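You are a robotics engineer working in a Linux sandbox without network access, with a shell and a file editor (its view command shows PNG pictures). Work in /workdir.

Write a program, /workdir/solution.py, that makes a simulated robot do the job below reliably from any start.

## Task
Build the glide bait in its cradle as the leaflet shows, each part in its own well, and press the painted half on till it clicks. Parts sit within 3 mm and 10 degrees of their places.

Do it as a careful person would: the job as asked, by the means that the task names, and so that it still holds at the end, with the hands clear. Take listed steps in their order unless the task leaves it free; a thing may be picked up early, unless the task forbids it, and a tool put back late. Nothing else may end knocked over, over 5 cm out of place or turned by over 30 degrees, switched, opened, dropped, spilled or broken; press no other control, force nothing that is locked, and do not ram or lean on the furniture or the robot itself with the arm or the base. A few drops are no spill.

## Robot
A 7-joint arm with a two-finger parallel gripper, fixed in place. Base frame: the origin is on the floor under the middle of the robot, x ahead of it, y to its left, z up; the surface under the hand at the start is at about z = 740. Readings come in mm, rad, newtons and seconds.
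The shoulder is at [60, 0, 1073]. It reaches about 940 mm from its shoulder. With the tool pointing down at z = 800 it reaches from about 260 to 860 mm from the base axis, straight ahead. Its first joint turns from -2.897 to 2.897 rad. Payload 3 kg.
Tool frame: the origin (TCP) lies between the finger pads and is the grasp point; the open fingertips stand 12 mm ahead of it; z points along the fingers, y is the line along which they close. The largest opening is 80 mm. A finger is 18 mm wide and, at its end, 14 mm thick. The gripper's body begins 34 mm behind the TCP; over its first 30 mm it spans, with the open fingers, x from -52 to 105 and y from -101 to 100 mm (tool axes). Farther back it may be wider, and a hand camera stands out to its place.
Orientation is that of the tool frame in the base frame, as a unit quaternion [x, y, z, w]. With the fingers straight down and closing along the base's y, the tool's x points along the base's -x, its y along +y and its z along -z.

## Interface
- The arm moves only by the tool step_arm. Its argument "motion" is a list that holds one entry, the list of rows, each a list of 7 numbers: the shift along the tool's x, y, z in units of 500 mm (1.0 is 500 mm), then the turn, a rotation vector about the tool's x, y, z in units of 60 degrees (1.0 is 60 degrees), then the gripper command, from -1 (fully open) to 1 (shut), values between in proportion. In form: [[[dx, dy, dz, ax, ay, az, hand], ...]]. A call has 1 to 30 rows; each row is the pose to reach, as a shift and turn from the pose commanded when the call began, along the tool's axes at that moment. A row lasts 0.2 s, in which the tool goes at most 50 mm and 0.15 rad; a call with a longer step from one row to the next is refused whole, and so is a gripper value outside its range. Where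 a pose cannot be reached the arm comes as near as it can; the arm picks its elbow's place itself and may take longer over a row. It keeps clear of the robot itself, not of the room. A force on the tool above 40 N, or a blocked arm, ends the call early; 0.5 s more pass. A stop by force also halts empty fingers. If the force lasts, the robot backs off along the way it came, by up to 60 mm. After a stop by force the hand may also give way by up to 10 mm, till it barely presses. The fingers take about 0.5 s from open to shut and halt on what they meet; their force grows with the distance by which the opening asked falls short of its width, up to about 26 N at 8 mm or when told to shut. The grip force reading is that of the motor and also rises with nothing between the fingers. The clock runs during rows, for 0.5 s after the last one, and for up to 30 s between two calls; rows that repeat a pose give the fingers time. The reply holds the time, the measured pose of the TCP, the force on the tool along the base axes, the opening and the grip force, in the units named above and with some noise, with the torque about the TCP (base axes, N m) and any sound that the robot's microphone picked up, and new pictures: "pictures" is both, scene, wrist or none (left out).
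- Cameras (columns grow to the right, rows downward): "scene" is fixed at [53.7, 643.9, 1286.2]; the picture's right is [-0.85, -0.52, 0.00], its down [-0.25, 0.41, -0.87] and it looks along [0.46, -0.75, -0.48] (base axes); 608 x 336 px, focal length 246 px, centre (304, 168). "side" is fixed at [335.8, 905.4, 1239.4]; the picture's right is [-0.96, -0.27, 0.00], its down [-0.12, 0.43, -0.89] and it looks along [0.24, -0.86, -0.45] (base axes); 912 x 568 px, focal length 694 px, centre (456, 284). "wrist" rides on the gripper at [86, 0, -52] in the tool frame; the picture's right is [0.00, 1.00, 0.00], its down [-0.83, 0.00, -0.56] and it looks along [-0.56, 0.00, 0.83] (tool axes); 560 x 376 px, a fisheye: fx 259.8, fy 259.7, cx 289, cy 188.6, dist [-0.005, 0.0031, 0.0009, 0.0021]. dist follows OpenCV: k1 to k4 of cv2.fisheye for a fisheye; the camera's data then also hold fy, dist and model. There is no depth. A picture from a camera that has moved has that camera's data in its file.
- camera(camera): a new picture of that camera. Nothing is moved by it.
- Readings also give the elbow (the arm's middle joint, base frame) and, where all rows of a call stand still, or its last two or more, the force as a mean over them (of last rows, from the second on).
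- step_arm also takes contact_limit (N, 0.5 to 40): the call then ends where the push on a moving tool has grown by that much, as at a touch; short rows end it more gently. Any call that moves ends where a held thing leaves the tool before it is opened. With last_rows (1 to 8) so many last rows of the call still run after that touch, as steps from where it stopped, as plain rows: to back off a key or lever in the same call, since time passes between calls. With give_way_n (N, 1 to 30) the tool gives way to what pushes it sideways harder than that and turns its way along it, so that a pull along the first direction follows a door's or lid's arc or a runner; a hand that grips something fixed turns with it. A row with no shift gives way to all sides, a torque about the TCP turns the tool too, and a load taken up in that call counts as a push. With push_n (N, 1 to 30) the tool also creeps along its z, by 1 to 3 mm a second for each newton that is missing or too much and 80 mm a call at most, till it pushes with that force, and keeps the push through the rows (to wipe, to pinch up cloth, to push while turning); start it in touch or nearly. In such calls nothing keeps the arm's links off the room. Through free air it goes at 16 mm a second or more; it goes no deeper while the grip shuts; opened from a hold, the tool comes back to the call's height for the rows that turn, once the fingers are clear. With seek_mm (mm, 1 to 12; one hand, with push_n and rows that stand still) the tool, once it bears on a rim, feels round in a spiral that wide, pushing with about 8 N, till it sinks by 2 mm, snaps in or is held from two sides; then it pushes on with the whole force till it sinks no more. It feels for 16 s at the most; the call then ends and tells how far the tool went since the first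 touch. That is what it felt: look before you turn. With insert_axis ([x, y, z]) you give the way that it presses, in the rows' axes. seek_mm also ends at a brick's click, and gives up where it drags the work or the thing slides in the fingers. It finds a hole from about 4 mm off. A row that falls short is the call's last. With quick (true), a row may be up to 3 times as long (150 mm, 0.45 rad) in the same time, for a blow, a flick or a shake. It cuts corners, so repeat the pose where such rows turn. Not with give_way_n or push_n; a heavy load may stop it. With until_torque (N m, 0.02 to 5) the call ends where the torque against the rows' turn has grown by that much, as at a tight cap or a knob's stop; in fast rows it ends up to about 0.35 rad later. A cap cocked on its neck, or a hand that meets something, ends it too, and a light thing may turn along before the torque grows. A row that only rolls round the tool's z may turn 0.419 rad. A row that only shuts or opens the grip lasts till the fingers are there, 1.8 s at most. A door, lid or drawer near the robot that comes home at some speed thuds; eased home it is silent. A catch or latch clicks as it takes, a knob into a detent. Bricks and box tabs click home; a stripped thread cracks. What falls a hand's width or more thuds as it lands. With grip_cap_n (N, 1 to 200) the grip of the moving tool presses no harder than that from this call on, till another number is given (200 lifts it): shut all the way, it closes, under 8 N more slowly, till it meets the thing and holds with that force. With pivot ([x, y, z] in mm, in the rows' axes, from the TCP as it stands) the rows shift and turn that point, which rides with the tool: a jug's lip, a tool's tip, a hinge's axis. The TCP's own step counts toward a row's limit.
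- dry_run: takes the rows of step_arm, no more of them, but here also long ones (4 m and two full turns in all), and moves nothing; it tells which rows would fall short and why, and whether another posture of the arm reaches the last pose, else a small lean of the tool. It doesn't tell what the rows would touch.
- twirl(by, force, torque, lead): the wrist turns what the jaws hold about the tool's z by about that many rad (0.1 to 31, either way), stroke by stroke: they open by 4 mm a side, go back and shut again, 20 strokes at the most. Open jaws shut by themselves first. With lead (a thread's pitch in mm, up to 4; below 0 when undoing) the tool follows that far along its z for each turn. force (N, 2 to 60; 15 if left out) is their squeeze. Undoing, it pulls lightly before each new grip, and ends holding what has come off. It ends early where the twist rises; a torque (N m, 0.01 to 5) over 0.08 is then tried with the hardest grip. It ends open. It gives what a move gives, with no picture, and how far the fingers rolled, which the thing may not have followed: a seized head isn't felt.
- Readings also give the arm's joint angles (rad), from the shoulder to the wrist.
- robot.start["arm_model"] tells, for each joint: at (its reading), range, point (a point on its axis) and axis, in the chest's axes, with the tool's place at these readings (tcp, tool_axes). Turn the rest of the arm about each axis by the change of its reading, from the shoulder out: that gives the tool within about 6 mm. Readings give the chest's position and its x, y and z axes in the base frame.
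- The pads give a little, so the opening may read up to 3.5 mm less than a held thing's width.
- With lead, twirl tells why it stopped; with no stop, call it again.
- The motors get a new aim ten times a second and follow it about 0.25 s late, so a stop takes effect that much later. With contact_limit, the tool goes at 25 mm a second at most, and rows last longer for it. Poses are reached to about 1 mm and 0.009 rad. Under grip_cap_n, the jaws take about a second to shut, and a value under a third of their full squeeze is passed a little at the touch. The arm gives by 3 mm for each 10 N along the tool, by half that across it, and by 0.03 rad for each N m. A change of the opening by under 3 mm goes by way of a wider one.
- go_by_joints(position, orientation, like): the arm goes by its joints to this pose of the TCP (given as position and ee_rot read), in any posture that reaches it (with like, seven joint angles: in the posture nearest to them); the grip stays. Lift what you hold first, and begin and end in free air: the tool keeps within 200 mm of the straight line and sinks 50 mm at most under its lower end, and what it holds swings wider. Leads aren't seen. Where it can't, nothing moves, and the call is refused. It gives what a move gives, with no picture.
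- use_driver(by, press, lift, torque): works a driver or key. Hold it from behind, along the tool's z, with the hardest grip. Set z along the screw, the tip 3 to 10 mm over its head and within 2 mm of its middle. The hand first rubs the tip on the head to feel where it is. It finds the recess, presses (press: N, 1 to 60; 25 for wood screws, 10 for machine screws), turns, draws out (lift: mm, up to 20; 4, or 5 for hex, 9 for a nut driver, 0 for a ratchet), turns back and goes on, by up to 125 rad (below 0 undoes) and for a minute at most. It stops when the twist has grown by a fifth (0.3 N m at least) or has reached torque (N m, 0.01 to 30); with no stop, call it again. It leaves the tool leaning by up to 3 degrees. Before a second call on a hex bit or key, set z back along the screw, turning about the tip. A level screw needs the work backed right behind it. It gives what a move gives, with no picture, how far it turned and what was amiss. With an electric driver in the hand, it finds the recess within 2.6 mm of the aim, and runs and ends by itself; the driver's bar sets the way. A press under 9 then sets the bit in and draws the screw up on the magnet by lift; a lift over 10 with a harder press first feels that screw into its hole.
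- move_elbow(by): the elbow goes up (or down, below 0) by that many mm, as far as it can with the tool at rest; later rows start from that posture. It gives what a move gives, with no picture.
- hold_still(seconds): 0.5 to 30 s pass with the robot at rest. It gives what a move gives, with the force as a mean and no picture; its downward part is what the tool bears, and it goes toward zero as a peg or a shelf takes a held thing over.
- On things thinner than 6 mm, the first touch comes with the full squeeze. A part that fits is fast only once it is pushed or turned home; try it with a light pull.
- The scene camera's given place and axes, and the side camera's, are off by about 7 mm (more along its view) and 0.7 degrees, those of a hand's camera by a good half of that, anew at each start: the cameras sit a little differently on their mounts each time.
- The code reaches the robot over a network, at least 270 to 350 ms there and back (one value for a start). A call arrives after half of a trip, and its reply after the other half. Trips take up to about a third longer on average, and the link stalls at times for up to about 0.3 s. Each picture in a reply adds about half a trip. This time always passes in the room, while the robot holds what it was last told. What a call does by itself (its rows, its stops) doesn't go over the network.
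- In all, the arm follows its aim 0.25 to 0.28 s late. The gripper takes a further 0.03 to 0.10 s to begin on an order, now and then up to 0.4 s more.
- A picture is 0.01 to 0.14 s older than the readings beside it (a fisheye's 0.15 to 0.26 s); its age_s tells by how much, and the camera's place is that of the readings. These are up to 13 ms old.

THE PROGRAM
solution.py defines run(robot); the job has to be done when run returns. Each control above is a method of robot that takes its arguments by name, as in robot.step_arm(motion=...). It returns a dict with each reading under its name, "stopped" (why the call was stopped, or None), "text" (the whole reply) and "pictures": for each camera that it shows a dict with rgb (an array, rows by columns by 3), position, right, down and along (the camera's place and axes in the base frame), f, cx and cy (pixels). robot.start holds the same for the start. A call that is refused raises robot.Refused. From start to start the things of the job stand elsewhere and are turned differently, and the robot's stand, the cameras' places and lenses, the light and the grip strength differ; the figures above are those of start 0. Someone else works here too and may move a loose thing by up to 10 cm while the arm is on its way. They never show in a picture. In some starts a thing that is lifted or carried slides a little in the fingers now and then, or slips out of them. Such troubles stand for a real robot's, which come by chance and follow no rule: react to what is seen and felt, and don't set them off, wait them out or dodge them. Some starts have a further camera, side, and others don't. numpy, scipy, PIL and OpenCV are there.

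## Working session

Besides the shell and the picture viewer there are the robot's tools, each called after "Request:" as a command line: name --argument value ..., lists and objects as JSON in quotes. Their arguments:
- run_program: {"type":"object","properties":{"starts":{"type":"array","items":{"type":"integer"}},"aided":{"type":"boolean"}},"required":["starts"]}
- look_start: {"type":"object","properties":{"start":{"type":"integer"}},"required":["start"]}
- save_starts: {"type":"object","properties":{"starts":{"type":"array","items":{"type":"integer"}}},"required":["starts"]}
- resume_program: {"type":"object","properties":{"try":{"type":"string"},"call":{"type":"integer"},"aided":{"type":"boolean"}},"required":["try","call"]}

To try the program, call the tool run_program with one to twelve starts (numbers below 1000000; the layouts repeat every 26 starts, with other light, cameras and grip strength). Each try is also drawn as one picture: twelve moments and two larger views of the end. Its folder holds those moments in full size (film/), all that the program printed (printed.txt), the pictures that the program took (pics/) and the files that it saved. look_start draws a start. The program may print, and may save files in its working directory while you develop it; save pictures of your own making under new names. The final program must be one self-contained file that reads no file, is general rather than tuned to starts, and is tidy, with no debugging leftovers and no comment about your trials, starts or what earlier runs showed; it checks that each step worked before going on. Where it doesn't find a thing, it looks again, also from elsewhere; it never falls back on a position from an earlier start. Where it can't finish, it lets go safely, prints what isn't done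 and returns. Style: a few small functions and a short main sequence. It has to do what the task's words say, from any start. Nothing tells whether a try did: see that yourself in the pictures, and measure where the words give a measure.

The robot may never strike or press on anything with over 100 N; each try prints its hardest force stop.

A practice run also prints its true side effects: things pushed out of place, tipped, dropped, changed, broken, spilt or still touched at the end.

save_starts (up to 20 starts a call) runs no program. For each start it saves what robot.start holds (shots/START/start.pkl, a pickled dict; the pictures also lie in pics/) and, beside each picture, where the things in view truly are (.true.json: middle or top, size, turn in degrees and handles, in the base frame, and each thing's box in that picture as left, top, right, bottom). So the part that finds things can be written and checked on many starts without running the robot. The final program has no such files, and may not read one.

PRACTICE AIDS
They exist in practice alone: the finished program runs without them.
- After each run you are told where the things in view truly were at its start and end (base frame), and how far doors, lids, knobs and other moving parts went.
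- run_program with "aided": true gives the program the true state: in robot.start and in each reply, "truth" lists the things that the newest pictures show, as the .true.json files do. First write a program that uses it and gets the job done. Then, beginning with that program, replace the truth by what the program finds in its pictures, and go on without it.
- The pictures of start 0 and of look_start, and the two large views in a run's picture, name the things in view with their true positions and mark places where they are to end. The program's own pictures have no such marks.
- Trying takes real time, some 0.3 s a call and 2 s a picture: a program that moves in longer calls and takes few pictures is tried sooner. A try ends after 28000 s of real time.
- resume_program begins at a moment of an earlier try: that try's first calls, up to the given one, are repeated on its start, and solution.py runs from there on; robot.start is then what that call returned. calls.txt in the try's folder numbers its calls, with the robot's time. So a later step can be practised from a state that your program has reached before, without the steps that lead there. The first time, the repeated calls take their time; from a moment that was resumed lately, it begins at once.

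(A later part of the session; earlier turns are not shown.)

```bash
cd /workdir && cat src/00*.py src/10_data.py src/20_shape.py 2>/dev/null
```

```text
"""Builds the glide bait in its cradle.

The hand camera is calibrated on the wells of the lower half.  Every part is then found in a survey, located by
fitting its edges in several close pictures, stood up first if it lies, checked in the fingers, set into its well
and checked again.  Lengths are in mm, angles in degrees; a pose is a 4 x 4 matrix.
"""
from functools import cache, cached_property
from itertools import product
from typing import NamedTuple

import cv2
import numpy as np
from numpy.linalg import inv, norm
from scipy.ndimage import median_filter
from scipy.spatial.transform import Rotation as Rot

# ------------------------------------------------------------------------------------------------- the kit
# Bait frame: on the lower half's flat face, x to the tail, y to the back.  A part's frame lies in its peg's middle.
LEAFLET = [("weight", -80, -13), ("weight", -40, -15), ("weight", -20, -15), ("weight", 20, -14),
           ("rattle", -60, 5), ("rattle", 0, 5), ("rattle", 40, -2), ("dowel", -98, -1), ("dowel", 80, -4),
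           ("hanger", -60, -20), ("hanger", 0, -20), ("tie", -118, -4),
           ("green fin", -40, 17), ("yellow fin", 20, 14), ("red fin", 60, -14), ("tail fin", 108.4, -5)]
OUTLINE = np.array([
    (-144.8, -4), (-143.8, -6.2), (-141, -8.7), (-132, -13.5), (-115, -20.8), (-96, -26.6), (-87, -28.2),
    (-56, -29.8), (-29, -30.1), (-2, -29.5), (25, -28.2), (39, -26.5), (72, -21.6), (100, -18.4), (130, -14),
    (140.5, -11.2), (144.2, -8.3), (145.5, -4.4), (144.2, -0.7), (139.4, 2.1), (127, 4.2), (105, 6.9), (73, 11.9),
    (61, 14.4), (33, 21.2), (16, 24.1), (0, 26), (-19, 27.6), (-34, 28.1), (-49, 27.2), (-70, 23.8), (-93, 19.6),
    (-112, 15.4), (-123, 12.5), (-130, 9.8), (-137, 5.5), (-141, 2), (-144.2, -1.8)])
RADII = {"weight": 6, "rattle": 6, "dowel": 4}
WIRES = {"hanger": ((0, -3), (0, -17.6)), "tie": ((-6, 0), (-33.4, 0))}      # the wire's root, the eye's middle
PLATES = {
    "green fin": [(5, 3), (5, 12.2), (29.7, 12), (26, 20.5), (8.2, 32.4), (-7, 34), (-15.6, 13), (-5, 12.5), (-5, 3)],
    "yellow fin": [(5, 3), (5, 10.5), (31.6, 6.4), (35.1, 14.1), (13.2, 27), (-2.2, 28.9), (-9.7, 12.7), (-5, 12),
                   (-5, 3)],
    "red fin": [(-5, -3), (-5, -12.6), (-8.6, -13.4), (0.3, -29.3), (13.9, -26.4), (23.4, -15.1), (19.5, -9.5),
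                (5, -11.3), (5, -3)],
    "tail fin": [(6, -3), (40, -3), (40, -5), (70, -23.7), (76.5, -21.3), (76.5, 21.3), (70, 23.7), (40, 5), (40, 3),
                 (6, 3)]}
PLATE_Z, WIRE_Z, WIRE_R, EYE_R, CHAMFER, SEAT_Z, HALF_THICK = (0.2, 1.8), 0.3, 0.75, 3.7, 1.1, 0.6, 16
HALF_GRIP = (-15, -1.2)      # where a half is widest, near its centre of mass
PRESS_POINTS, LID_Z = [(-15, -1), (-85, -3), (60, -4)], 0.6      # on the painted half's flat top; its height when home
COLOURS = {"cradle": (105, 105, 105), "lower half": (185, 165, 125), "painted half": (165, 120, 15)}
# A tint is the logarithm of red and of blue over green, with the table as grey; a hue is its direction.
TINTS = {"weight": (0.05, -0.1), "hanger": (0.1, -0.17), "tie": (0.1, -0.17), "dowel": (-0.15, 0.25),
         "rattle": (0.35, -0.95)}
HUES = {"red fin": (-32, 10), "tail fin": (-65, -32), "yellow fin": (-93, -65), "green fin": (-150, -93)}
# The directions in a part that point up when it rests on level ground, if it does not stand upright.
RESTS = {"weight": [(1, 0, 0)], "rattle": [(1, 0, 0)], "dowel": [(1, 0, 0)],
         "hanger": [(0, 0.39, 0.92), (1, 0, 0), (0, -1, 0)], "tie": [(0.26, 0, 0.97), (0, 1, 0)],
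         "green fin": [(-0.03, -0.28, 0.96), (0, -0.22, -0.98)], "yellow fin": [(-0.1, -0.3, 0.95), (0, -0.25, -0.97)],
         "red fin": [(-0.15, 0.29, 0.94), (-0.12, 0.23, -0.96)], "tail fin": [(-0.13, 0, 0.99), (-0.1, 0, -0.99)]}

# Bench frame: the bait frame of a lower half that sits in the cradle.  Boxes are (x0, x1, y0, y1, top).
TABLE_Z, BOARD_Z, RAIL_Z, CRADLE_Z = -39.4, -30.4, -22.4, -16
BOARD, CRADLE = (-368, 368, -47, 229, BOARD_Z), (-160, 160, -43.5, 36.5, CRADLE_Z)
BLOCKS = [(-328, -294, 166, 174, -21), (-232, -204, 166, 174, -21), (-321, -286, 68, 84, -21),
          (-225, -210, 63, 72, -21), (196, 206, 55, 63, -21), (244, 254, 55, 63, -21), (277, 287, 23, 34, -21),
          (46, 55, 73, 130, -22.4), (-74, -65, 73, 130, -22.4), (46, 55, 163, 222, -22.4), (-74, -65, 163, 222, -22.4)]
BINS, WALL = [(-620, -238, 247, 460, 14), (261, 590, 248, 460, 32)], (590, 620, -300, 460, 900)
POSTS = [(-148.6, -3.7), (-89, 24), (-88.5, -32.5), (89.5, 13.5), (90, -24), (149.3, -3.7)]
SHEET_HALF, SHEET_FOOT, SHEET_SLOPE, CLOTH_TOP = 210, 250, 2.2, -8      # the leaflet leans back; cloths lie about
MAP_X, MAP_Y = np.arange(-600., 620), np.arange(-300., 460)

# Tool frame.
TIP, FINGER_HALF, FINGER_THICK = 12.4, 9, 14
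HAND_BOXES = [((-24, -101, -62), (24, 101, -34)), ((-34, -103, -104), (34, 103, -62)),
              ((-52, -40, -104), (-24, 40, -45)), ((50, -24, -100), (95, 24, -48)), ((95, -24, -100), (110, 24, -63)),
              ((-55, -55, -290), (55, 55, -104))]
CAMERA_AT, CAMERA_AXES = np.array([86.5, 0, -52.8]), np.array([(0, 1, 0), (-0.83, 0, -0.558), (-0.558, 0, 0.83)]).T
DOWN = np.diag([-1., 1., -1.])

# Base frame.
SHOULDER, TABLE_TOP, WRIST_MIDDLE = np.array([60., 0., 1073.]), 740, 45
UP = np.array([0., 0., 1.])

# For fitting: how far edges are sought, round by round (pixels), and the spread of a thing that stays level.
FAR, NEAR, LEVEL = (14, 10, 7, 5, 3, 2, 1.4, 1, 1), (3, 2, 1.4, 1), (30, 30, 0.02, 0.005, 0.005, 10)


class Trouble(Exception):
    """A step did not work out."""


# ------------------------------------------------------------------------------------------------- geometry
def pose(p=(0, 0, 0), R=np.eye(3)):
    T = np.zeros(np.broadcast_shapes(np.shape(p)[:-1], np.shape(R)[:-2]) + (4, 4))
    T[..., :3, :3], T[..., :3, 3], T[..., 3, 3] = R, p, 1
    return T


def rot(x=0., y=0., z=0.):
    return Rot.from_rotvec(np.stack(np.broadcast_arrays(x, y, z), -1), degrees=True).as_matrix()


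def rotvec(R):
    return Rot.from_matrix(R[..., :3, :3]).as_rotvec(degrees=True)


def apply(T, points):
    shift = T[:3, 3] if T.ndim == 2 else T[:, None, :3, 3]
    return np.asarray(points, float) @ T[..., :3, :3].swapaxes(-1, -2) + shift


def unit(v):
    return v / (norm(v, axis=-1, keepdims=True) + 1e-12)


def angle(a, b):
    return np.degrees(np.arccos(np.clip(np.sum(unit(a) * unit(b), -1), -1, 1)))


def swing(a, b):
    """The shortest turn that takes direction a to direction b."""
    axis = np.cross(a, b)
    return rot(*(unit(axis if norm(axis) > 1e-9 else np.cross(a, [0.6, 0.8, 0])) * angle(a, b)))


def heading(T):
    return np.degrees(np.arctan2(T[1, 0], T[0, 0]))


def raised(T, by):
    return pose(by * UP) @ T


def levelled(T):
    return pose(T[:3, 3], rot(z=heading(T)))


def at_height(xy, z):
    xy = np.asarray(xy, float)
    return np.concatenate([xy, np.full(xy.shape[:-1] + (1,), float(z))], -1)


def circle(radius, n, middle=(0, 0)):
    a = (np.arange(n) + 0.5) * 2 * np.pi / n
    return radius * np.c_[np.cos(a), np.sin(a)] + middle


def rectangle(x0, x1, y0, y1):
    return np.array([(x0, y0), (x1, y0), (x1, y1), (x0, y1)], float)


def rounded(x0, x1, y0, y1, radius):
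    return np.vstack([circle(radius, 16, xy) for xy in rectangle(x0 + radius, x1 - radius, y0 + radius, y1 - radius)])


def grid(*ranges):
    return np.stack(np.meshgrid(*ranges, indexing="ij"), -1).reshape(-1, len(ranges))


def box_points(low, high, step):
    """Points on the surface of a box."""
    points = grid(*[np.linspace(a, b, int(np.ceil((b - a) / step)) + 1) for a, b in zip(low, high)])
    return points[(np.isclose(points, low) | np.isclose(points, high)).any(1)]


def behind_box(points, eye, low, high):
    """Which points the box hides from the eye."""
    way = eye - points + 1e-9
    t0, t1 = (np.asarray(low) - points) / way, (np.asarray(high) - points) / way
    return np.maximum(np.minimum(t0, t1).max(1), 0) < np.minimum(np.maximum(t0, t1).min(1), 1)


def inside(polygon, xy):
    a, b = polygon[:, None], np.roll(polygon, -1, 0)[:, None]
    spans = (a[..., 1] > xy[:, 1]) != (b[..., 1] > xy[:, 1])
    cross = a[..., 0] + (xy[:, 1] - a[..., 1]) * (b[..., 0] - a[..., 0]) / (b[..., 1] - a[..., 1] + 1e-12)
    return (spans & (xy[:, 0] < cross)).sum(0) % 2 == 1


SPHERE = Rot.create_group("I").apply(unit(np.array([0.1, 0.37, 1])))      # sixty directions all round


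# ------------------------------------------------------------------------------------------------- shapes
class Shape:
    """A thing as points on its edges.  Each row: point, tangent, the two faces' normals, tube radius, length and
    whether the edge counts only where it is the outline."""

    def __init__(self, step, painted=False):
        self.step, self.painted, self.rows, self.core, self.plate = step, painted, np.zeros((0, 15)), None, None

    def line(self, a, b, face=UP, other=UP, radius=0., rim=False):
        length = norm(b - a)
        n = max(1, round(length / self.step))
        rest = np.r_[(b - a) / length, face, other, radius, length / n, rim]
        self.rows = np.vstack([self.rows] + [np.r_[a + (b - a) * (k + 0.5) / n, rest] for k in range(n)])

    def loop(self, xy, z, slopes=(90, 90), rim=False, closed=True):
        """A level edge round an anticlockwise polygon, between faces whose normals rise by the given slopes."""
        points = at_height(xy, z)
        for a, b in zip(points if closed else points[:-1], np.roll(points, -1, 0)):
            out = unit(np.cross(b - a, UP))
            self.line(a, b, *[out * np.cos(s) + UP * np.sin(s) for s in np.radians(slopes)], rim=rim)

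    def tube(self, points, radius):
        for a, b in zip(points[:-1], points[1:]):
            self.line(a, b, radius=radius)
            self.line(a, b, radius=-radius)

    @property
    def points(self):
        return self.rows[:, :3]

    def edges(self, T, eye):
        """Points, tangents and seen lengths of the edges that show from the eye when the thing stands at T."""
        eye = apply(inv(T), eye)
        P, tangent, face, other, (radius, length, rim) = (*np.split(self.rows[:, :12], 4, 1), self.rows[:, 12:].T)
        ray = unit(eye - P)
        across = np.cross(tangent, ray)
        P = P + radius[:, None] * unit(across)
        a, b = np.sum(face * ray, 1) > 0, np.sum(other * ray, 1) > 0
        shows = (radius != 0) | np.where(rim > 0, a != b, a | b)
        if self.core is not None:
            shows &= ~behind_box(P, eye, -self.core, self.core)
        if self.plate is not None:
            reach = (np.mean(PLATE_Z) - P[:, 2]) / ray[:, 2]
            shows &= (reach * abs(ray[:, 2]) < 1) | ~inside(self.plate, (P + ray * reach[:, None])[:, :2])
        return apply(T, P[shows]), tangent[shows] @ T[:3, :3].T, (length * norm(across, axis=1))[shows]


def part_shape(kind):
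    shape, c = Shape(1.6), CHAMFER
    if kind in RADII:
        r = RADII[kind]
        outer, inner = circle(r, 4 * r), circle(r - c, 4 * r)
        shape.tube(np.array([(0, 0, c - 9.), (0, 0, 9 - c)]), r)
    else:
        outer, inner = rectangle(-6, 6, -3, 3), rectangle(c - 6, 6 - c, c - 3, 3 - c)
        shape.core = np.array([5.7, 2.7, 9 - c])
        for x, y in outer:
            shape.line(np.array([x, y, c - 9]), np.array([x, y, 9 - c]), (np.sign(x), 0, 0), (0, np.sign(y), 0))
    for end in (1, -1):
        shape.loop(inner, end * 9, (end * 90, end * 45))
        shape.loop(outer, end * (9 - c), (end * 45, 0))
    if kind in WIRES:
        root, middle = np.array(WIRES[kind], float)
        shape.tube(at_height([root, middle + unit(root - middle) * (EYE_R + WIRE_R)], WIRE_Z), WIRE_R)
        shape.tube(at_height(circle(EYE_R, 14, middle)[np.arange(15) % 14], WIRE_Z), WIRE_R)
    if kind in PLATES:
        shape.plate = np.array(PLATES[kind], float)
        for z, slope in zip(PLATE_Z, (-90, 90)):
            shape.loop(shape.plate, z, (slope, 0), rim=True, closed=False)
    return shape


def equals(kind):
    """The turns that leave a part as it was."""
    if kind in RADII:
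        turn, flip = grid(np.arange(0, 360, 15), [0, 180]).T
        return pose(R=rot(z=turn) @ rot(y=flip))
    return pose(R=np.array([rot()] + {"hanger": [rot(y=180)], "tie": [rot(x=180)]}.get(kind, [])))


def well_outline(kind, x, y):
    return circle(RADII[kind] + 0.3, 20, (x, y)) if kind in RADII else rectangle(x - 6.3, x + 6.3, y - 3.3, y + 3.3)


def face_shape(wells):
    """The lower half's face with the given wells open."""
    shape = Shape(2.5)
    shape.loop(OUTLINE, 0)
    for well in wells:
        shape.loop(well_outline(*well), 0)
    return shape


def cradle_shape():
    shape = Shape(4)
    shape.loop(OUTLINE, CRADLE_Z)
    shape.loop(rectangle(*CRADLE[:4]), CRADLE_Z, (90, 0), rim=True)
    return shape


def dome_shape():
    """The painted half's outline from any side: level loops round its rounded rim."""
    shape = Shape(2.5, painted=True)
    out = unit(np.roll(OUTLINE, -1, 0) - np.roll(OUTLINE, 1, 0))[:, ::-1] * (1, -1)
    for slope in range(0, 70, 10):
        inset, z = 13 * (1 - np.cos(np.radians(slope))), 2 + 14 * np.sin(np.radians(slope))
        shape.loop(OUTLINE - inset * out, z * (slope > 0), (slope + 5, slope - 5 if slope else -90), rim=True)
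    return shape


SHAPES = {kind: part_shape(kind) for kind, _, _ in LEAFLET}
SHAPES.update({"cradle": cradle_shape(), "lower half": face_shape(LEAFLET), "painted half": dome_shape()})
```

```bash
cd /workdir && cat src/30_view.py src/32_find.py src/40_arm.py
```

```text
# ------------------------------------------------------------------------------------------------- pictures
class View:
    """A picture of the hand camera.  `mount` is the camera's correction, shared by all views."""

    def __init__(self, picture, tool, opening, mount):
        self.picture, self.rgb, self.tool, self.opening, self.mount = picture, picture["rgb"], tool, opening, mount
        self.focal = np.array([picture["f"], picture["fy"]])
        self.centre, self.dist = np.array([picture["cx"], picture["cy"]]), np.array(picture["dist"])
        axes = np.array([picture["right"], picture["down"], picture["along"]]).T
        self.given = pose(tool[:3, 3], Rot.from_matrix(axes).as_matrix())

    @property
    def camera(self):
        return self.given @ self.mount

    @property
    def eye(self):
        return self.camera[:3, 3]

    def project(self, points):
        q = apply(inv(self.camera), points)
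        r = np.hypot(q[..., 0], q[..., 1]) + 1e-9
        off_axis = np.arctan2(r, q[..., 2])
        bent = off_axis * np.polyval(np.r_[self.dist[::-1], 1], off_axis ** 2)
        return q[..., :2] * (bent / r)[..., None] * self.focal + self.centre

    def sees(self, points, between=False):
        """Which points lie in the picture, ahead of the fingers or, if asked for, between and beside them."""
        uv = self.project(points)
        ok = (uv[..., 1] > 4) & (norm(uv - self.centre, axis=-1) < 262)
        local, eye = apply(inv(self.tool), points), apply(inv(self.tool), self.eye)
        x, z = (FINGER_HALF + 1, TIP + 1) if not between else (24, -30)
        ok &= (local[..., 0] - eye[0]) * (z - eye[2]) > (local[..., 2] - eye[2]) * (x - eye[0])
        if between:
            for side in (1, -1):
                y0, y1 = sorted([side * (self.opening / 2 + 0.2), side * (self.opening / 2 + FINGER_THICK + 3)])
                ok &= ~behind_box(local, eye, (-FINGER_HALF - 0.5, y0, -40), (FINGER_HALF + 0.5, y1, TIP + 0.5))
        return ok

    def sample(self, image, points):
        """The values of an image (of any scale) where the points, a 2-D array of them, show."""
        scale = image.shape[0] / self.rgb.shape[0]
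        return lookup(image, (self.project(points) + 0.5) * scale - 0.5)

    @cached_property
    def plain(self):
        """The same view without fine patterns, such as painted scales."""
        return View({**self.picture, "rgb": cv2.medianBlur(self.rgb, 9)}, self.tool, self.opening, self.mount)

    @cached_property
    def tensor(self):
        """Products of the relative colour gradients, at twice the picture's scale."""
        image = cv2.resize(self.rgb.astype(np.float32), None, fx=2, fy=2, interpolation=cv2.INTER_CUBIC)
        image = cv2.GaussianBlur(image, (0, 0), 1.1)
        level = 4 * (cv2.GaussianBlur(image, (0, 0), 7) + 12)
        gx, gy = cv2.Sobel(image, -1, 1, 0) / level, cv2.Sobel(image, -1, 0, 1) / level
        return np.dstack([cv2.transform(g, np.ones((1, 3))) for g in (gx * gx, gx * gy, gy * gy)])

    def edge_strength(self, uv, normals):
        """The squared relative gradient along the normals, less that across them."""
        J = lookup(self.tensor, uv * 2 + 0.5)
        nx, ny = normals[..., 0], normals[..., 1]
        along = J[..., 0] * nx * nx + 2 * J[..., 1] * nx * ny + J[..., 2] * ny * ny
        return np.maximum(3 * along - 2 * (J[..., 0] + J[..., 2]), 0)


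def lookup(image, uv):
    uv = uv.astype(np.float32)
    return cv2.remap(image, uv[..., 0], uv[..., 1], cv2.INTER_LINEAR, borderMode=cv2.BORDER_REPLICATE)


def edginess(strength):
    """0 to 1: how surely a squared gradient is an edge."""
    return strength / (strength + 0.05 ** 2)


def seen_edges(shape, T, view, between=False):
    """The shape's edges in a picture: points, pixels, normals, pixels moved per mm of shift, lengths in pixels."""
    P, tangent, length = shape.edges(T, view.eye)
    keep = view.sees(P, between)
    P, tangent, length = P[keep], tangent[keep], length[keep]
    uv = view.project(P[:, None] + 0.1 * np.eye(4, 3, -1))
    slope = (uv[:, 1:] - uv[:, :1]) / 0.1
    normals = unit(np.einsum("nk,nkd->nd", tangent, slope))[:, ::-1] * (1, -1)
    pull = np.einsum("nkd,nd->nk", slope, normals)
    return P, uv[:, 0], normals, pull, length * norm(pull, axis=1)


def edge_offsets(view, uv, normals, reach):
    """How far along its normal each point is drawn by the edges within about `reach` pixels, and how firmly."""
    steps = np.linspace(-2.5, 2.5, int(11 + 3 * reach)) * reach
    strength = view.edge_strength(uv[:, None] + normals[:, None] * steps[:, None], normals[:, None])
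    kernel = np.exp(-0.5 * (steps / reach) ** 2)
    weights = strength * kernel
    offsets = weights @ steps / (weights.sum(1) + 1e-9)
    return offsets * (1 + 0.7 / reach ** 2), edginess(weights.sum(1) / kernel.sum() * max(1, reach / 1.5))


def fit(shape, T, views, reaches, spread, axes=np.eye(3), calibrate=False, between=False):
    """Moves the pose T till the shape's edges lie on those of the pictures.  `spread` tells how far T may be off,
    in mm and degrees along the given axes of the thing's frame.  With `calibrate` the camera's mount is fitted too."""
    first, size, axes = T, 12 if calibrate else 6, np.kron(np.eye(2), axes)
    prior = np.eye(size) / 100
    prior[:6, :6] = axes / np.square(spread) @ axes.T
    for reach in np.repeat(reaches, 3):
        back = inv(T) @ first
        H, g = prior, prior[:, :6] @ np.r_[back[:3, 3], rotvec(back)]
        for view in (view.plain if shape.painted else view for view in views):
            P, uv, normals, pull, length = seen_edges(shape, T, view, between)
            if len(P) < 4:
                continue
            offsets, firm = edge_offsets(view, uv, normals, reach)
            J = np.hstack([sign * np.hstack([pull @ F[:3, :3], np.radians(np.cross(P - F[:3, 3], pull) @ F[:3, :3])])
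                           for sign, F in ((1, T), (-1, view.camera))[:size // 6]])
            weights = firm * length / 6 / (reach ** 2 + offsets ** 2)
            H, g = H + J.T * weights @ J, g + J.T * weights @ offsets
        step = np.linalg.solve(H, g)
        T = T @ pose(step[:3], rot(*step[3:6]))
        if calibrate:
            views[0].mount[:] = views[0].mount @ pose(step[6:9], rot(*step[9:]))
    return T


def match(shape, T, views, between=False):
    """How much of the shape's edges the pictures bear out: the share, and the length in pixels."""
    found, total = 0, 1e-9
    for view in (view.plain if shape.painted else view for view in views):
        _, uv, normals, _, length = seen_edges(shape, T, view, between)
        if len(uv):
            found += edginess(view.edge_strength(uv[:, None], normals[:, None]))[:, 0] @ length
            total += length.sum()
    return found / total, total


# ------------------------------------------------------------------------------------------------- finding things
def plane_points(frame, xs, ys, z):
    """A map of points on a level plane: rows go with y, columns with x."""
    return apply(frame, at_height(np.stack(np.meshgrid(xs, ys), -1), z))


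def likeness(name, scale):
    """A rough top view of one of the three large things on the wooden board."""
    xs, ys = np.arange(-168, 168.), np.arange(-48, 48.) if name == "cradle" else np.arange(-40, 40.)
    xy = grid(ys, xs)[:, ::-1]
    image = np.tile(np.float32((150, 105, 60)), (len(xy), 1))
    if name == "cradle":
        image[inside(rectangle(*CRADLE[:4]), xy)] = (55, 55, 55)
    image[inside(OUTLINE, xy)] = COLOURS[name]
    if name == "lower half":
        image[(norm(xy[:, None] - [well[1:] for well in LEAFLET], axis=2) < 6).any(1)] = (70, 60, 45)
    image = cv2.GaussianBlur(image.reshape(len(ys), len(xs), 3), (0, 0), 2)
    return np.log(cv2.resize(image, None, fx=1 / scale, fy=1 / scale, interpolation=cv2.INTER_AREA) + 10)


def spot(name, view, z, scale=4):
    """The pose in which the large thing looks most like the picture, and how like it is (1 at best)."""
    span, image, best = np.arange(-700, 701, scale), likeness(name, scale), (-1, None)
    frame = pose(at_height(view.eye[:2] + 150 * unit(view.camera[:2, 2]), 0))
    points = plane_points(frame, span, span, z)
    top = np.log(view.sample(cv2.GaussianBlur(view.rgb, (0, 0), 0.7), points).astype(np.float32) + 10)
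    unseen = ~view.sees(points)
    top[unseen] = top[~unseen].mean(0) + np.random.default_rng(0).normal(0, 0.3, (unseen.sum(), 3))
    for yaw in range(0, 180, 3):
        turned = cv2.warpAffine(top, cv2.getRotationMatrix2D((len(span) // 2,) * 2, yaw, 1), top.shape[:2],
                                borderMode=cv2.BORDER_REFLECT)
        for flip in (0, 1):
            scores = cv2.matchTemplate(turned, np.rot90(image, 2 * flip).copy(), cv2.TM_CCOEFF_NORMED)
            _, score, _, corner = cv2.minMaxLoc(scores)
            if score > best[0]:
                xy = span[0] + scale * (corner + (np.array(image.shape[1::-1]) - 1) / 2)
                best = score, frame @ pose(R=rot(z=yaw)) @ pose((*xy, z), rot(z=180 * flip))
    return best[::-1]


def oddness(top):
    """How much each point of a top view stands out from the straight bands that run through it."""
    odd = []
    for axis in (0, 1):
        coarse = cv2.resize(top, None, fx=1 / (1 + 3 * axis), fy=1 / (4 - 3 * axis), interpolation=cv2.INTER_AREA)
        band = median_filter(coarse, size=(1, 23, 1) if axis else (23, 1, 1))
        difference = top - cv2.resize(band, top.shape[1::-1])
        grey = difference.mean(2, keepdims=True)
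        odd.append(np.sqrt(grey[..., 0] ** 2 + 4 * np.square(difference - grey).sum(2)))
    return np.minimum(np.minimum(*odd), 0.8)


def mosaic(views, frame):
    """The bench from above: its oddness, its logarithmic colour less the table's, where it was seen, and the
    table's colour."""
    points = plane_points(frame, MAP_X, MAP_Y, BOARD_Z)
    total = np.zeros(points.shape[:2] + (5,), np.float32)
    for view in views:
        rays = view.eye - points
        weight = np.clip((unit(rays)[..., 2] - 0.55) / 0.3, 0, 1) * (200 / norm(rays, axis=2)) ** 2
        x, y, w, h = cv2.boundingRect((weight > 0).astype(np.uint8))
        box = np.s_[y:y + h, x:x + w]
        top = np.log(view.sample(cv2.GaussianBlur(view.rgb, (0, 0), 0.6), points[box]).astype(np.float32) + 8)
        total[box] += np.dstack([oddness(top), top, np.ones((h, w))]) * (weight[box] * view.sees(points[box]))[..., None]
    seen, mean = total[..., 4] > 0.1, total / (total[..., 4:] + 1e-6)
    table = np.median(mean[seen & (MAP_Y < BOARD[2] - 10)[:, None]], 0)
    return mean[..., 0] * seen, mean[..., 1:4] - table[1:4], seen, table[1:4]


def edge_maps(view, middle, half=170):
    """Blurred maps of the edges round a point, one below the other for eight directions, and their corner."""
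    corner = np.round(view.project(middle)) - half
    uv = np.stack(np.meshgrid(np.arange(2 * half), np.arange(2 * half)), -1) + corner
    maps = [edginess(view.edge_strength(uv, np.array([np.cos(a), np.sin(a)]))) for a in np.arange(8) * np.pi / 8]
    return np.vstack([cv2.GaussianBlur(m.astype(np.float32), (0, 0), 1.5) for m in maps]), corner


def rough_poses(kind, views, middle, doubt, grounds, ups):
    """Poses of a part within `doubt` of a point, for each way that it may lie, with the best-fitting ones first."""
    shape, found = SHAPES[kind], []
    maps = [edge_maps(view, middle) for view in views]
    centre = (shape.points.max(0) + shape.points.min(0)) / 2
    size = norm(shape.points - centre, axis=1).max()
    shifts = at_height(grid(*[np.linspace(-1, 1, 2 * doubt + 5) * (doubt + size / 2.5)] * 2), 0)
    for up in ups:
        turns = [0] if kind in RADII and up[2] > 0.99 else np.linspace(0, 360, int(12 + 1.8 * size), endpoint=False)
        for R, ground in ((rot(z=turn) @ swing(up, UP), ground) for turn in turns for ground in grounds):
            T = pose(at_height(middle[:2] - (R @ centre)[:2], ground - (shape.points @ R[2]).min()), R)
            scores = np.zeros(len(shifts))
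            for view, (image, corner) in zip(views, maps):
                P, uv, normals, _, length = seen_edges(shape, T, view)
                if len(P):
                    sheet = np.round(np.arctan2(normals[:, 1], normals[:, 0]) * 8 / np.pi) % 8 * image.shape[1]
                    moved = view.project(P.mean(0) + shifts) - view.project(P.mean(0))
                    spots = np.clip((uv - corner)[:, None] + moved, 0, image.shape[1] - 1)
                    scores += length @ (lookup(image, spots + sheet[:, None, None] * (0, 1)) - 0.25)
            found.append((scores.max(), pose(shifts[scores.argmax()]) @ T))
    return [T for _, T in sorted(found, key=lambda item: -item[0])]


def merit(kind, T, views, between=False):
    share, length = match(SHAPES[kind], T, views, between)
    return (share - 0.4) * np.sqrt(length)


def tint_at(point, views, grey):
    spots = point + grid(*[[-1.5, 0, 1.5]] * 3)[None]
    colour = np.median(np.log(np.vstack([view.sample(view.rgb, spots)[0] for view in views]) + 8.), 0) - grey
    return colour[::2] - colour[1]


def rest_ups(kind):
    """The directions in a part that may point up when it rests on level ground."""
    return np.array([UP, *unit(np.array(RESTS[kind], float))])


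def rested(kind, T):
    """The pose T, turned into the nearest way of resting if it differs from that by no more than a fit may."""
    ups = rest_ups(kind)
    if kind in RADII:
        ups = np.array([UP, -UP, unit(T[2, :3] * (1, 1, 0))])
    elif kind in WIRES:
        ups = np.vstack([ups, ups @ equals(kind)[1, :3, :3]])
    up = ups[angle(ups, T[2, :3]).argmin()]
    near = angle(up, T[2, :3]) < (3 if kind in PLATES else 7)
    return pose(T[:3, 3], swing(T[:3, :3] @ up, UP) @ T[:3, :3]) if near else T


def identify(thing, views, grounds, others, leaning):
    """Which of its kinds the thing is and how it lies, apart from the other parts, whose points are given.
    With `leaning` it need not rest on level ground."""
    found = []
    for kind in thing.kinds:
        ups = [*rest_ups(kind), *(up for up in SPHERE if leaning and (kind in PLATES or up[2] > -0.2))]
        for T in rough_poses(kind, views, thing.middle, thing.doubt, grounds, ups)[:10]:
            found.append((kind, fit(SHAPES[kind], T, views, NEAR, (10, 10, 10, 20, 20, 20))))
    return max(found, key=lambda item: merit(*item, views) - 100 * any(norm(item[1][:3, 3] - p) < 6 for p in others))
# ------------------------------------------------------------------------------------------------- the arm
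def azimuth(p):
    return np.degrees(np.arctan2(p[..., 1] - SHOULDER[1], p[..., 0] - SHOULDER[0]))


def to_turns(T):
    """Tool poses as rows of x, y, z, a lean about x and about y, and a yaw on the side that the wrist allows."""
    axis = np.cross(-UP, T[..., :3, 2])
    lean = unit(axis) * angle(-UP, T[..., :3, 2])[..., None]
    level = Rot.from_rotvec(-lean, degrees=True).as_matrix() @ T[..., :3, :3] @ DOWN
    middle = azimuth(T[..., :3, 3]) + WRIST_MIDDLE
    yaw = (np.degrees(np.arctan2(level[..., 1, 0], level[..., 0, 0])) - middle + 180) % 360 - 180 + middle
    return np.concatenate([T[..., :3, 3], lean[..., :2], yaw[..., None]], -1)


def from_turns(q):
    lean, yaw = Rot.from_rotvec(q[..., 3:] * (1, 1, 0), degrees=True), Rot.from_rotvec(q[..., 3:] * UP, degrees=True)
    return pose(q[..., :3], (lean * yaw).as_matrix() @ DOWN)


def path(poses, step=40, turn=7.5):
    """The poses in steps from the first of the given ones through the others, with a halt at each."""
    corners, steps = to_turns(np.array(poses)), []
    for a, b in zip(corners[:-1], corners[1:]):
        n = max(norm(b[:3] - a[:3]) / step, norm(b[3:] - a[3:]) / turn)
        steps += list(np.linspace(a, b, int(n) + 2))
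    return from_turns(np.array(steps[1:]))


def in_reach(T, spare=0):
    """Which of the tool poses the arm can take."""
    p, along = T[..., :3, 3] - SHOULDER, T[..., :3, 2]
    side = unit(np.cross(UP, p))
    wrist = p - 207 * along - 88 * unit(np.cross(along, side))
    span, out = norm(wrist, axis=-1), np.cross(side, UP)
    forearm = np.arccos(np.clip((392.8 ** 2 + span ** 2 - 326.6 ** 2) / (2 * 392.8 * span), -1, 1))
    lean_out = np.arctan2(np.sum(along * out, -1), -along[..., 2])
    bend = 77.9 - np.degrees(lean_out + forearm - np.arcsin(wrist[..., 2] / span))
    roll = to_turns(T)[..., 5] - azimuth(T[..., :3, 3]) - WRIST_MIDDLE
    return (span < 712 - spare) & (span > 270) & (bend > spare - 27) & (abs(roll) < 152 - spare)


class Arm:
    """The robot, with the pose last commanded (`aim`) and the one last measured (`tool`)."""

    def __init__(self, robot):
        self.robot, self.reply = robot, robot.start
        self.aim, self.grip = self.tool, self.reply["opening"]
        self.mount = pose(CAMERA_AT @ CAMERA_AXES)

    @property
    def tool(self):
        return pose(self.reply["position"], Rot.from_quat(self.reply["ee_rot"]).as_matrix())

    def send(self, poses, **options):
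        """One call of step_arm.  Tells whether it ran to its end."""
        steps = inv(self.aim) @ np.array(poses)
        rows = np.c_[steps[:, :3, 3] / 500, rotvec(steps) / 60, np.full(len(steps), max(1 - self.grip / 40, -1))]
        self.reply = self.robot.step_arm(motion=[rows.tolist()], **options)
        done = not self.reply["stopped"] and "out of reach" not in self.reply["text"]
        if "on the row's line" in self.reply["text"]:
            line = unit((poses[-1] - self.aim)[:3, 3])
            self.aim = pose(line * (line @ (self.tool - self.aim)[:3, 3])) @ self.aim
        else:
            self.aim = poses[-1] if done else self.tool
        return done

    def move(self, *poses, step=40, rest=0, pictures="none", **options):
        """Moves through the poses and rests there for so many rows.  Tells whether nothing stopped it."""
        steps = path([self.aim, *poses], step)
        steps = [*steps, *[steps[-1]] * rest]
        while len(steps) > 22:
            if not self.send(steps[:20], **options):
                return False
            steps = steps[20:]
        done = self.send(steps, pictures=pictures, **options)
        if rest and norm((self.tool - self.aim)[:3, 3]) > 3:
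            note("resync", (self.tool - self.aim)[:3, 3])  #dev
            self.aim = self.tool
        return done

    def go(self, *poses, **options):
        if not self.move(*poses, **options):
            raise Trouble(self.reply["stopped"] or "the arm fell short")

    def fingers(self, opening):
        self.grip = opening
        self.send([self.aim])

    def holds(self, width):
        """Whether the shut fingers hold something of that width, or of any if it is None."""
        return self.reply["opening"] > 1 and (width is None or width - 4.2 < self.reply["opening"] < width + 1.5)

    def picture(self, *poses, step=40):
        """Moves through the poses and takes a picture at rest."""
        self.go(*poses, step=step, rest=2, pictures="wrist")
        return View(self.reply["pictures"]["wrist"], self.tool, self.reply["opening"], self.mount)


def aimed(target, R, distance, right=0, up=20):
    """The tool pose, turned by R, in whose picture the target shows so many degrees off the middle."""
    ray = unit(np.stack(np.broadcast_arrays(np.tan(np.radians(right)), -np.tan(np.radians(up)), 1), -1))
    local = CAMERA_AT + np.asarray(distance)[..., None] * ray @ CAMERA_AXES.T
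    return pose(target - np.einsum("...ij,...j->...i", R, local), R)
```

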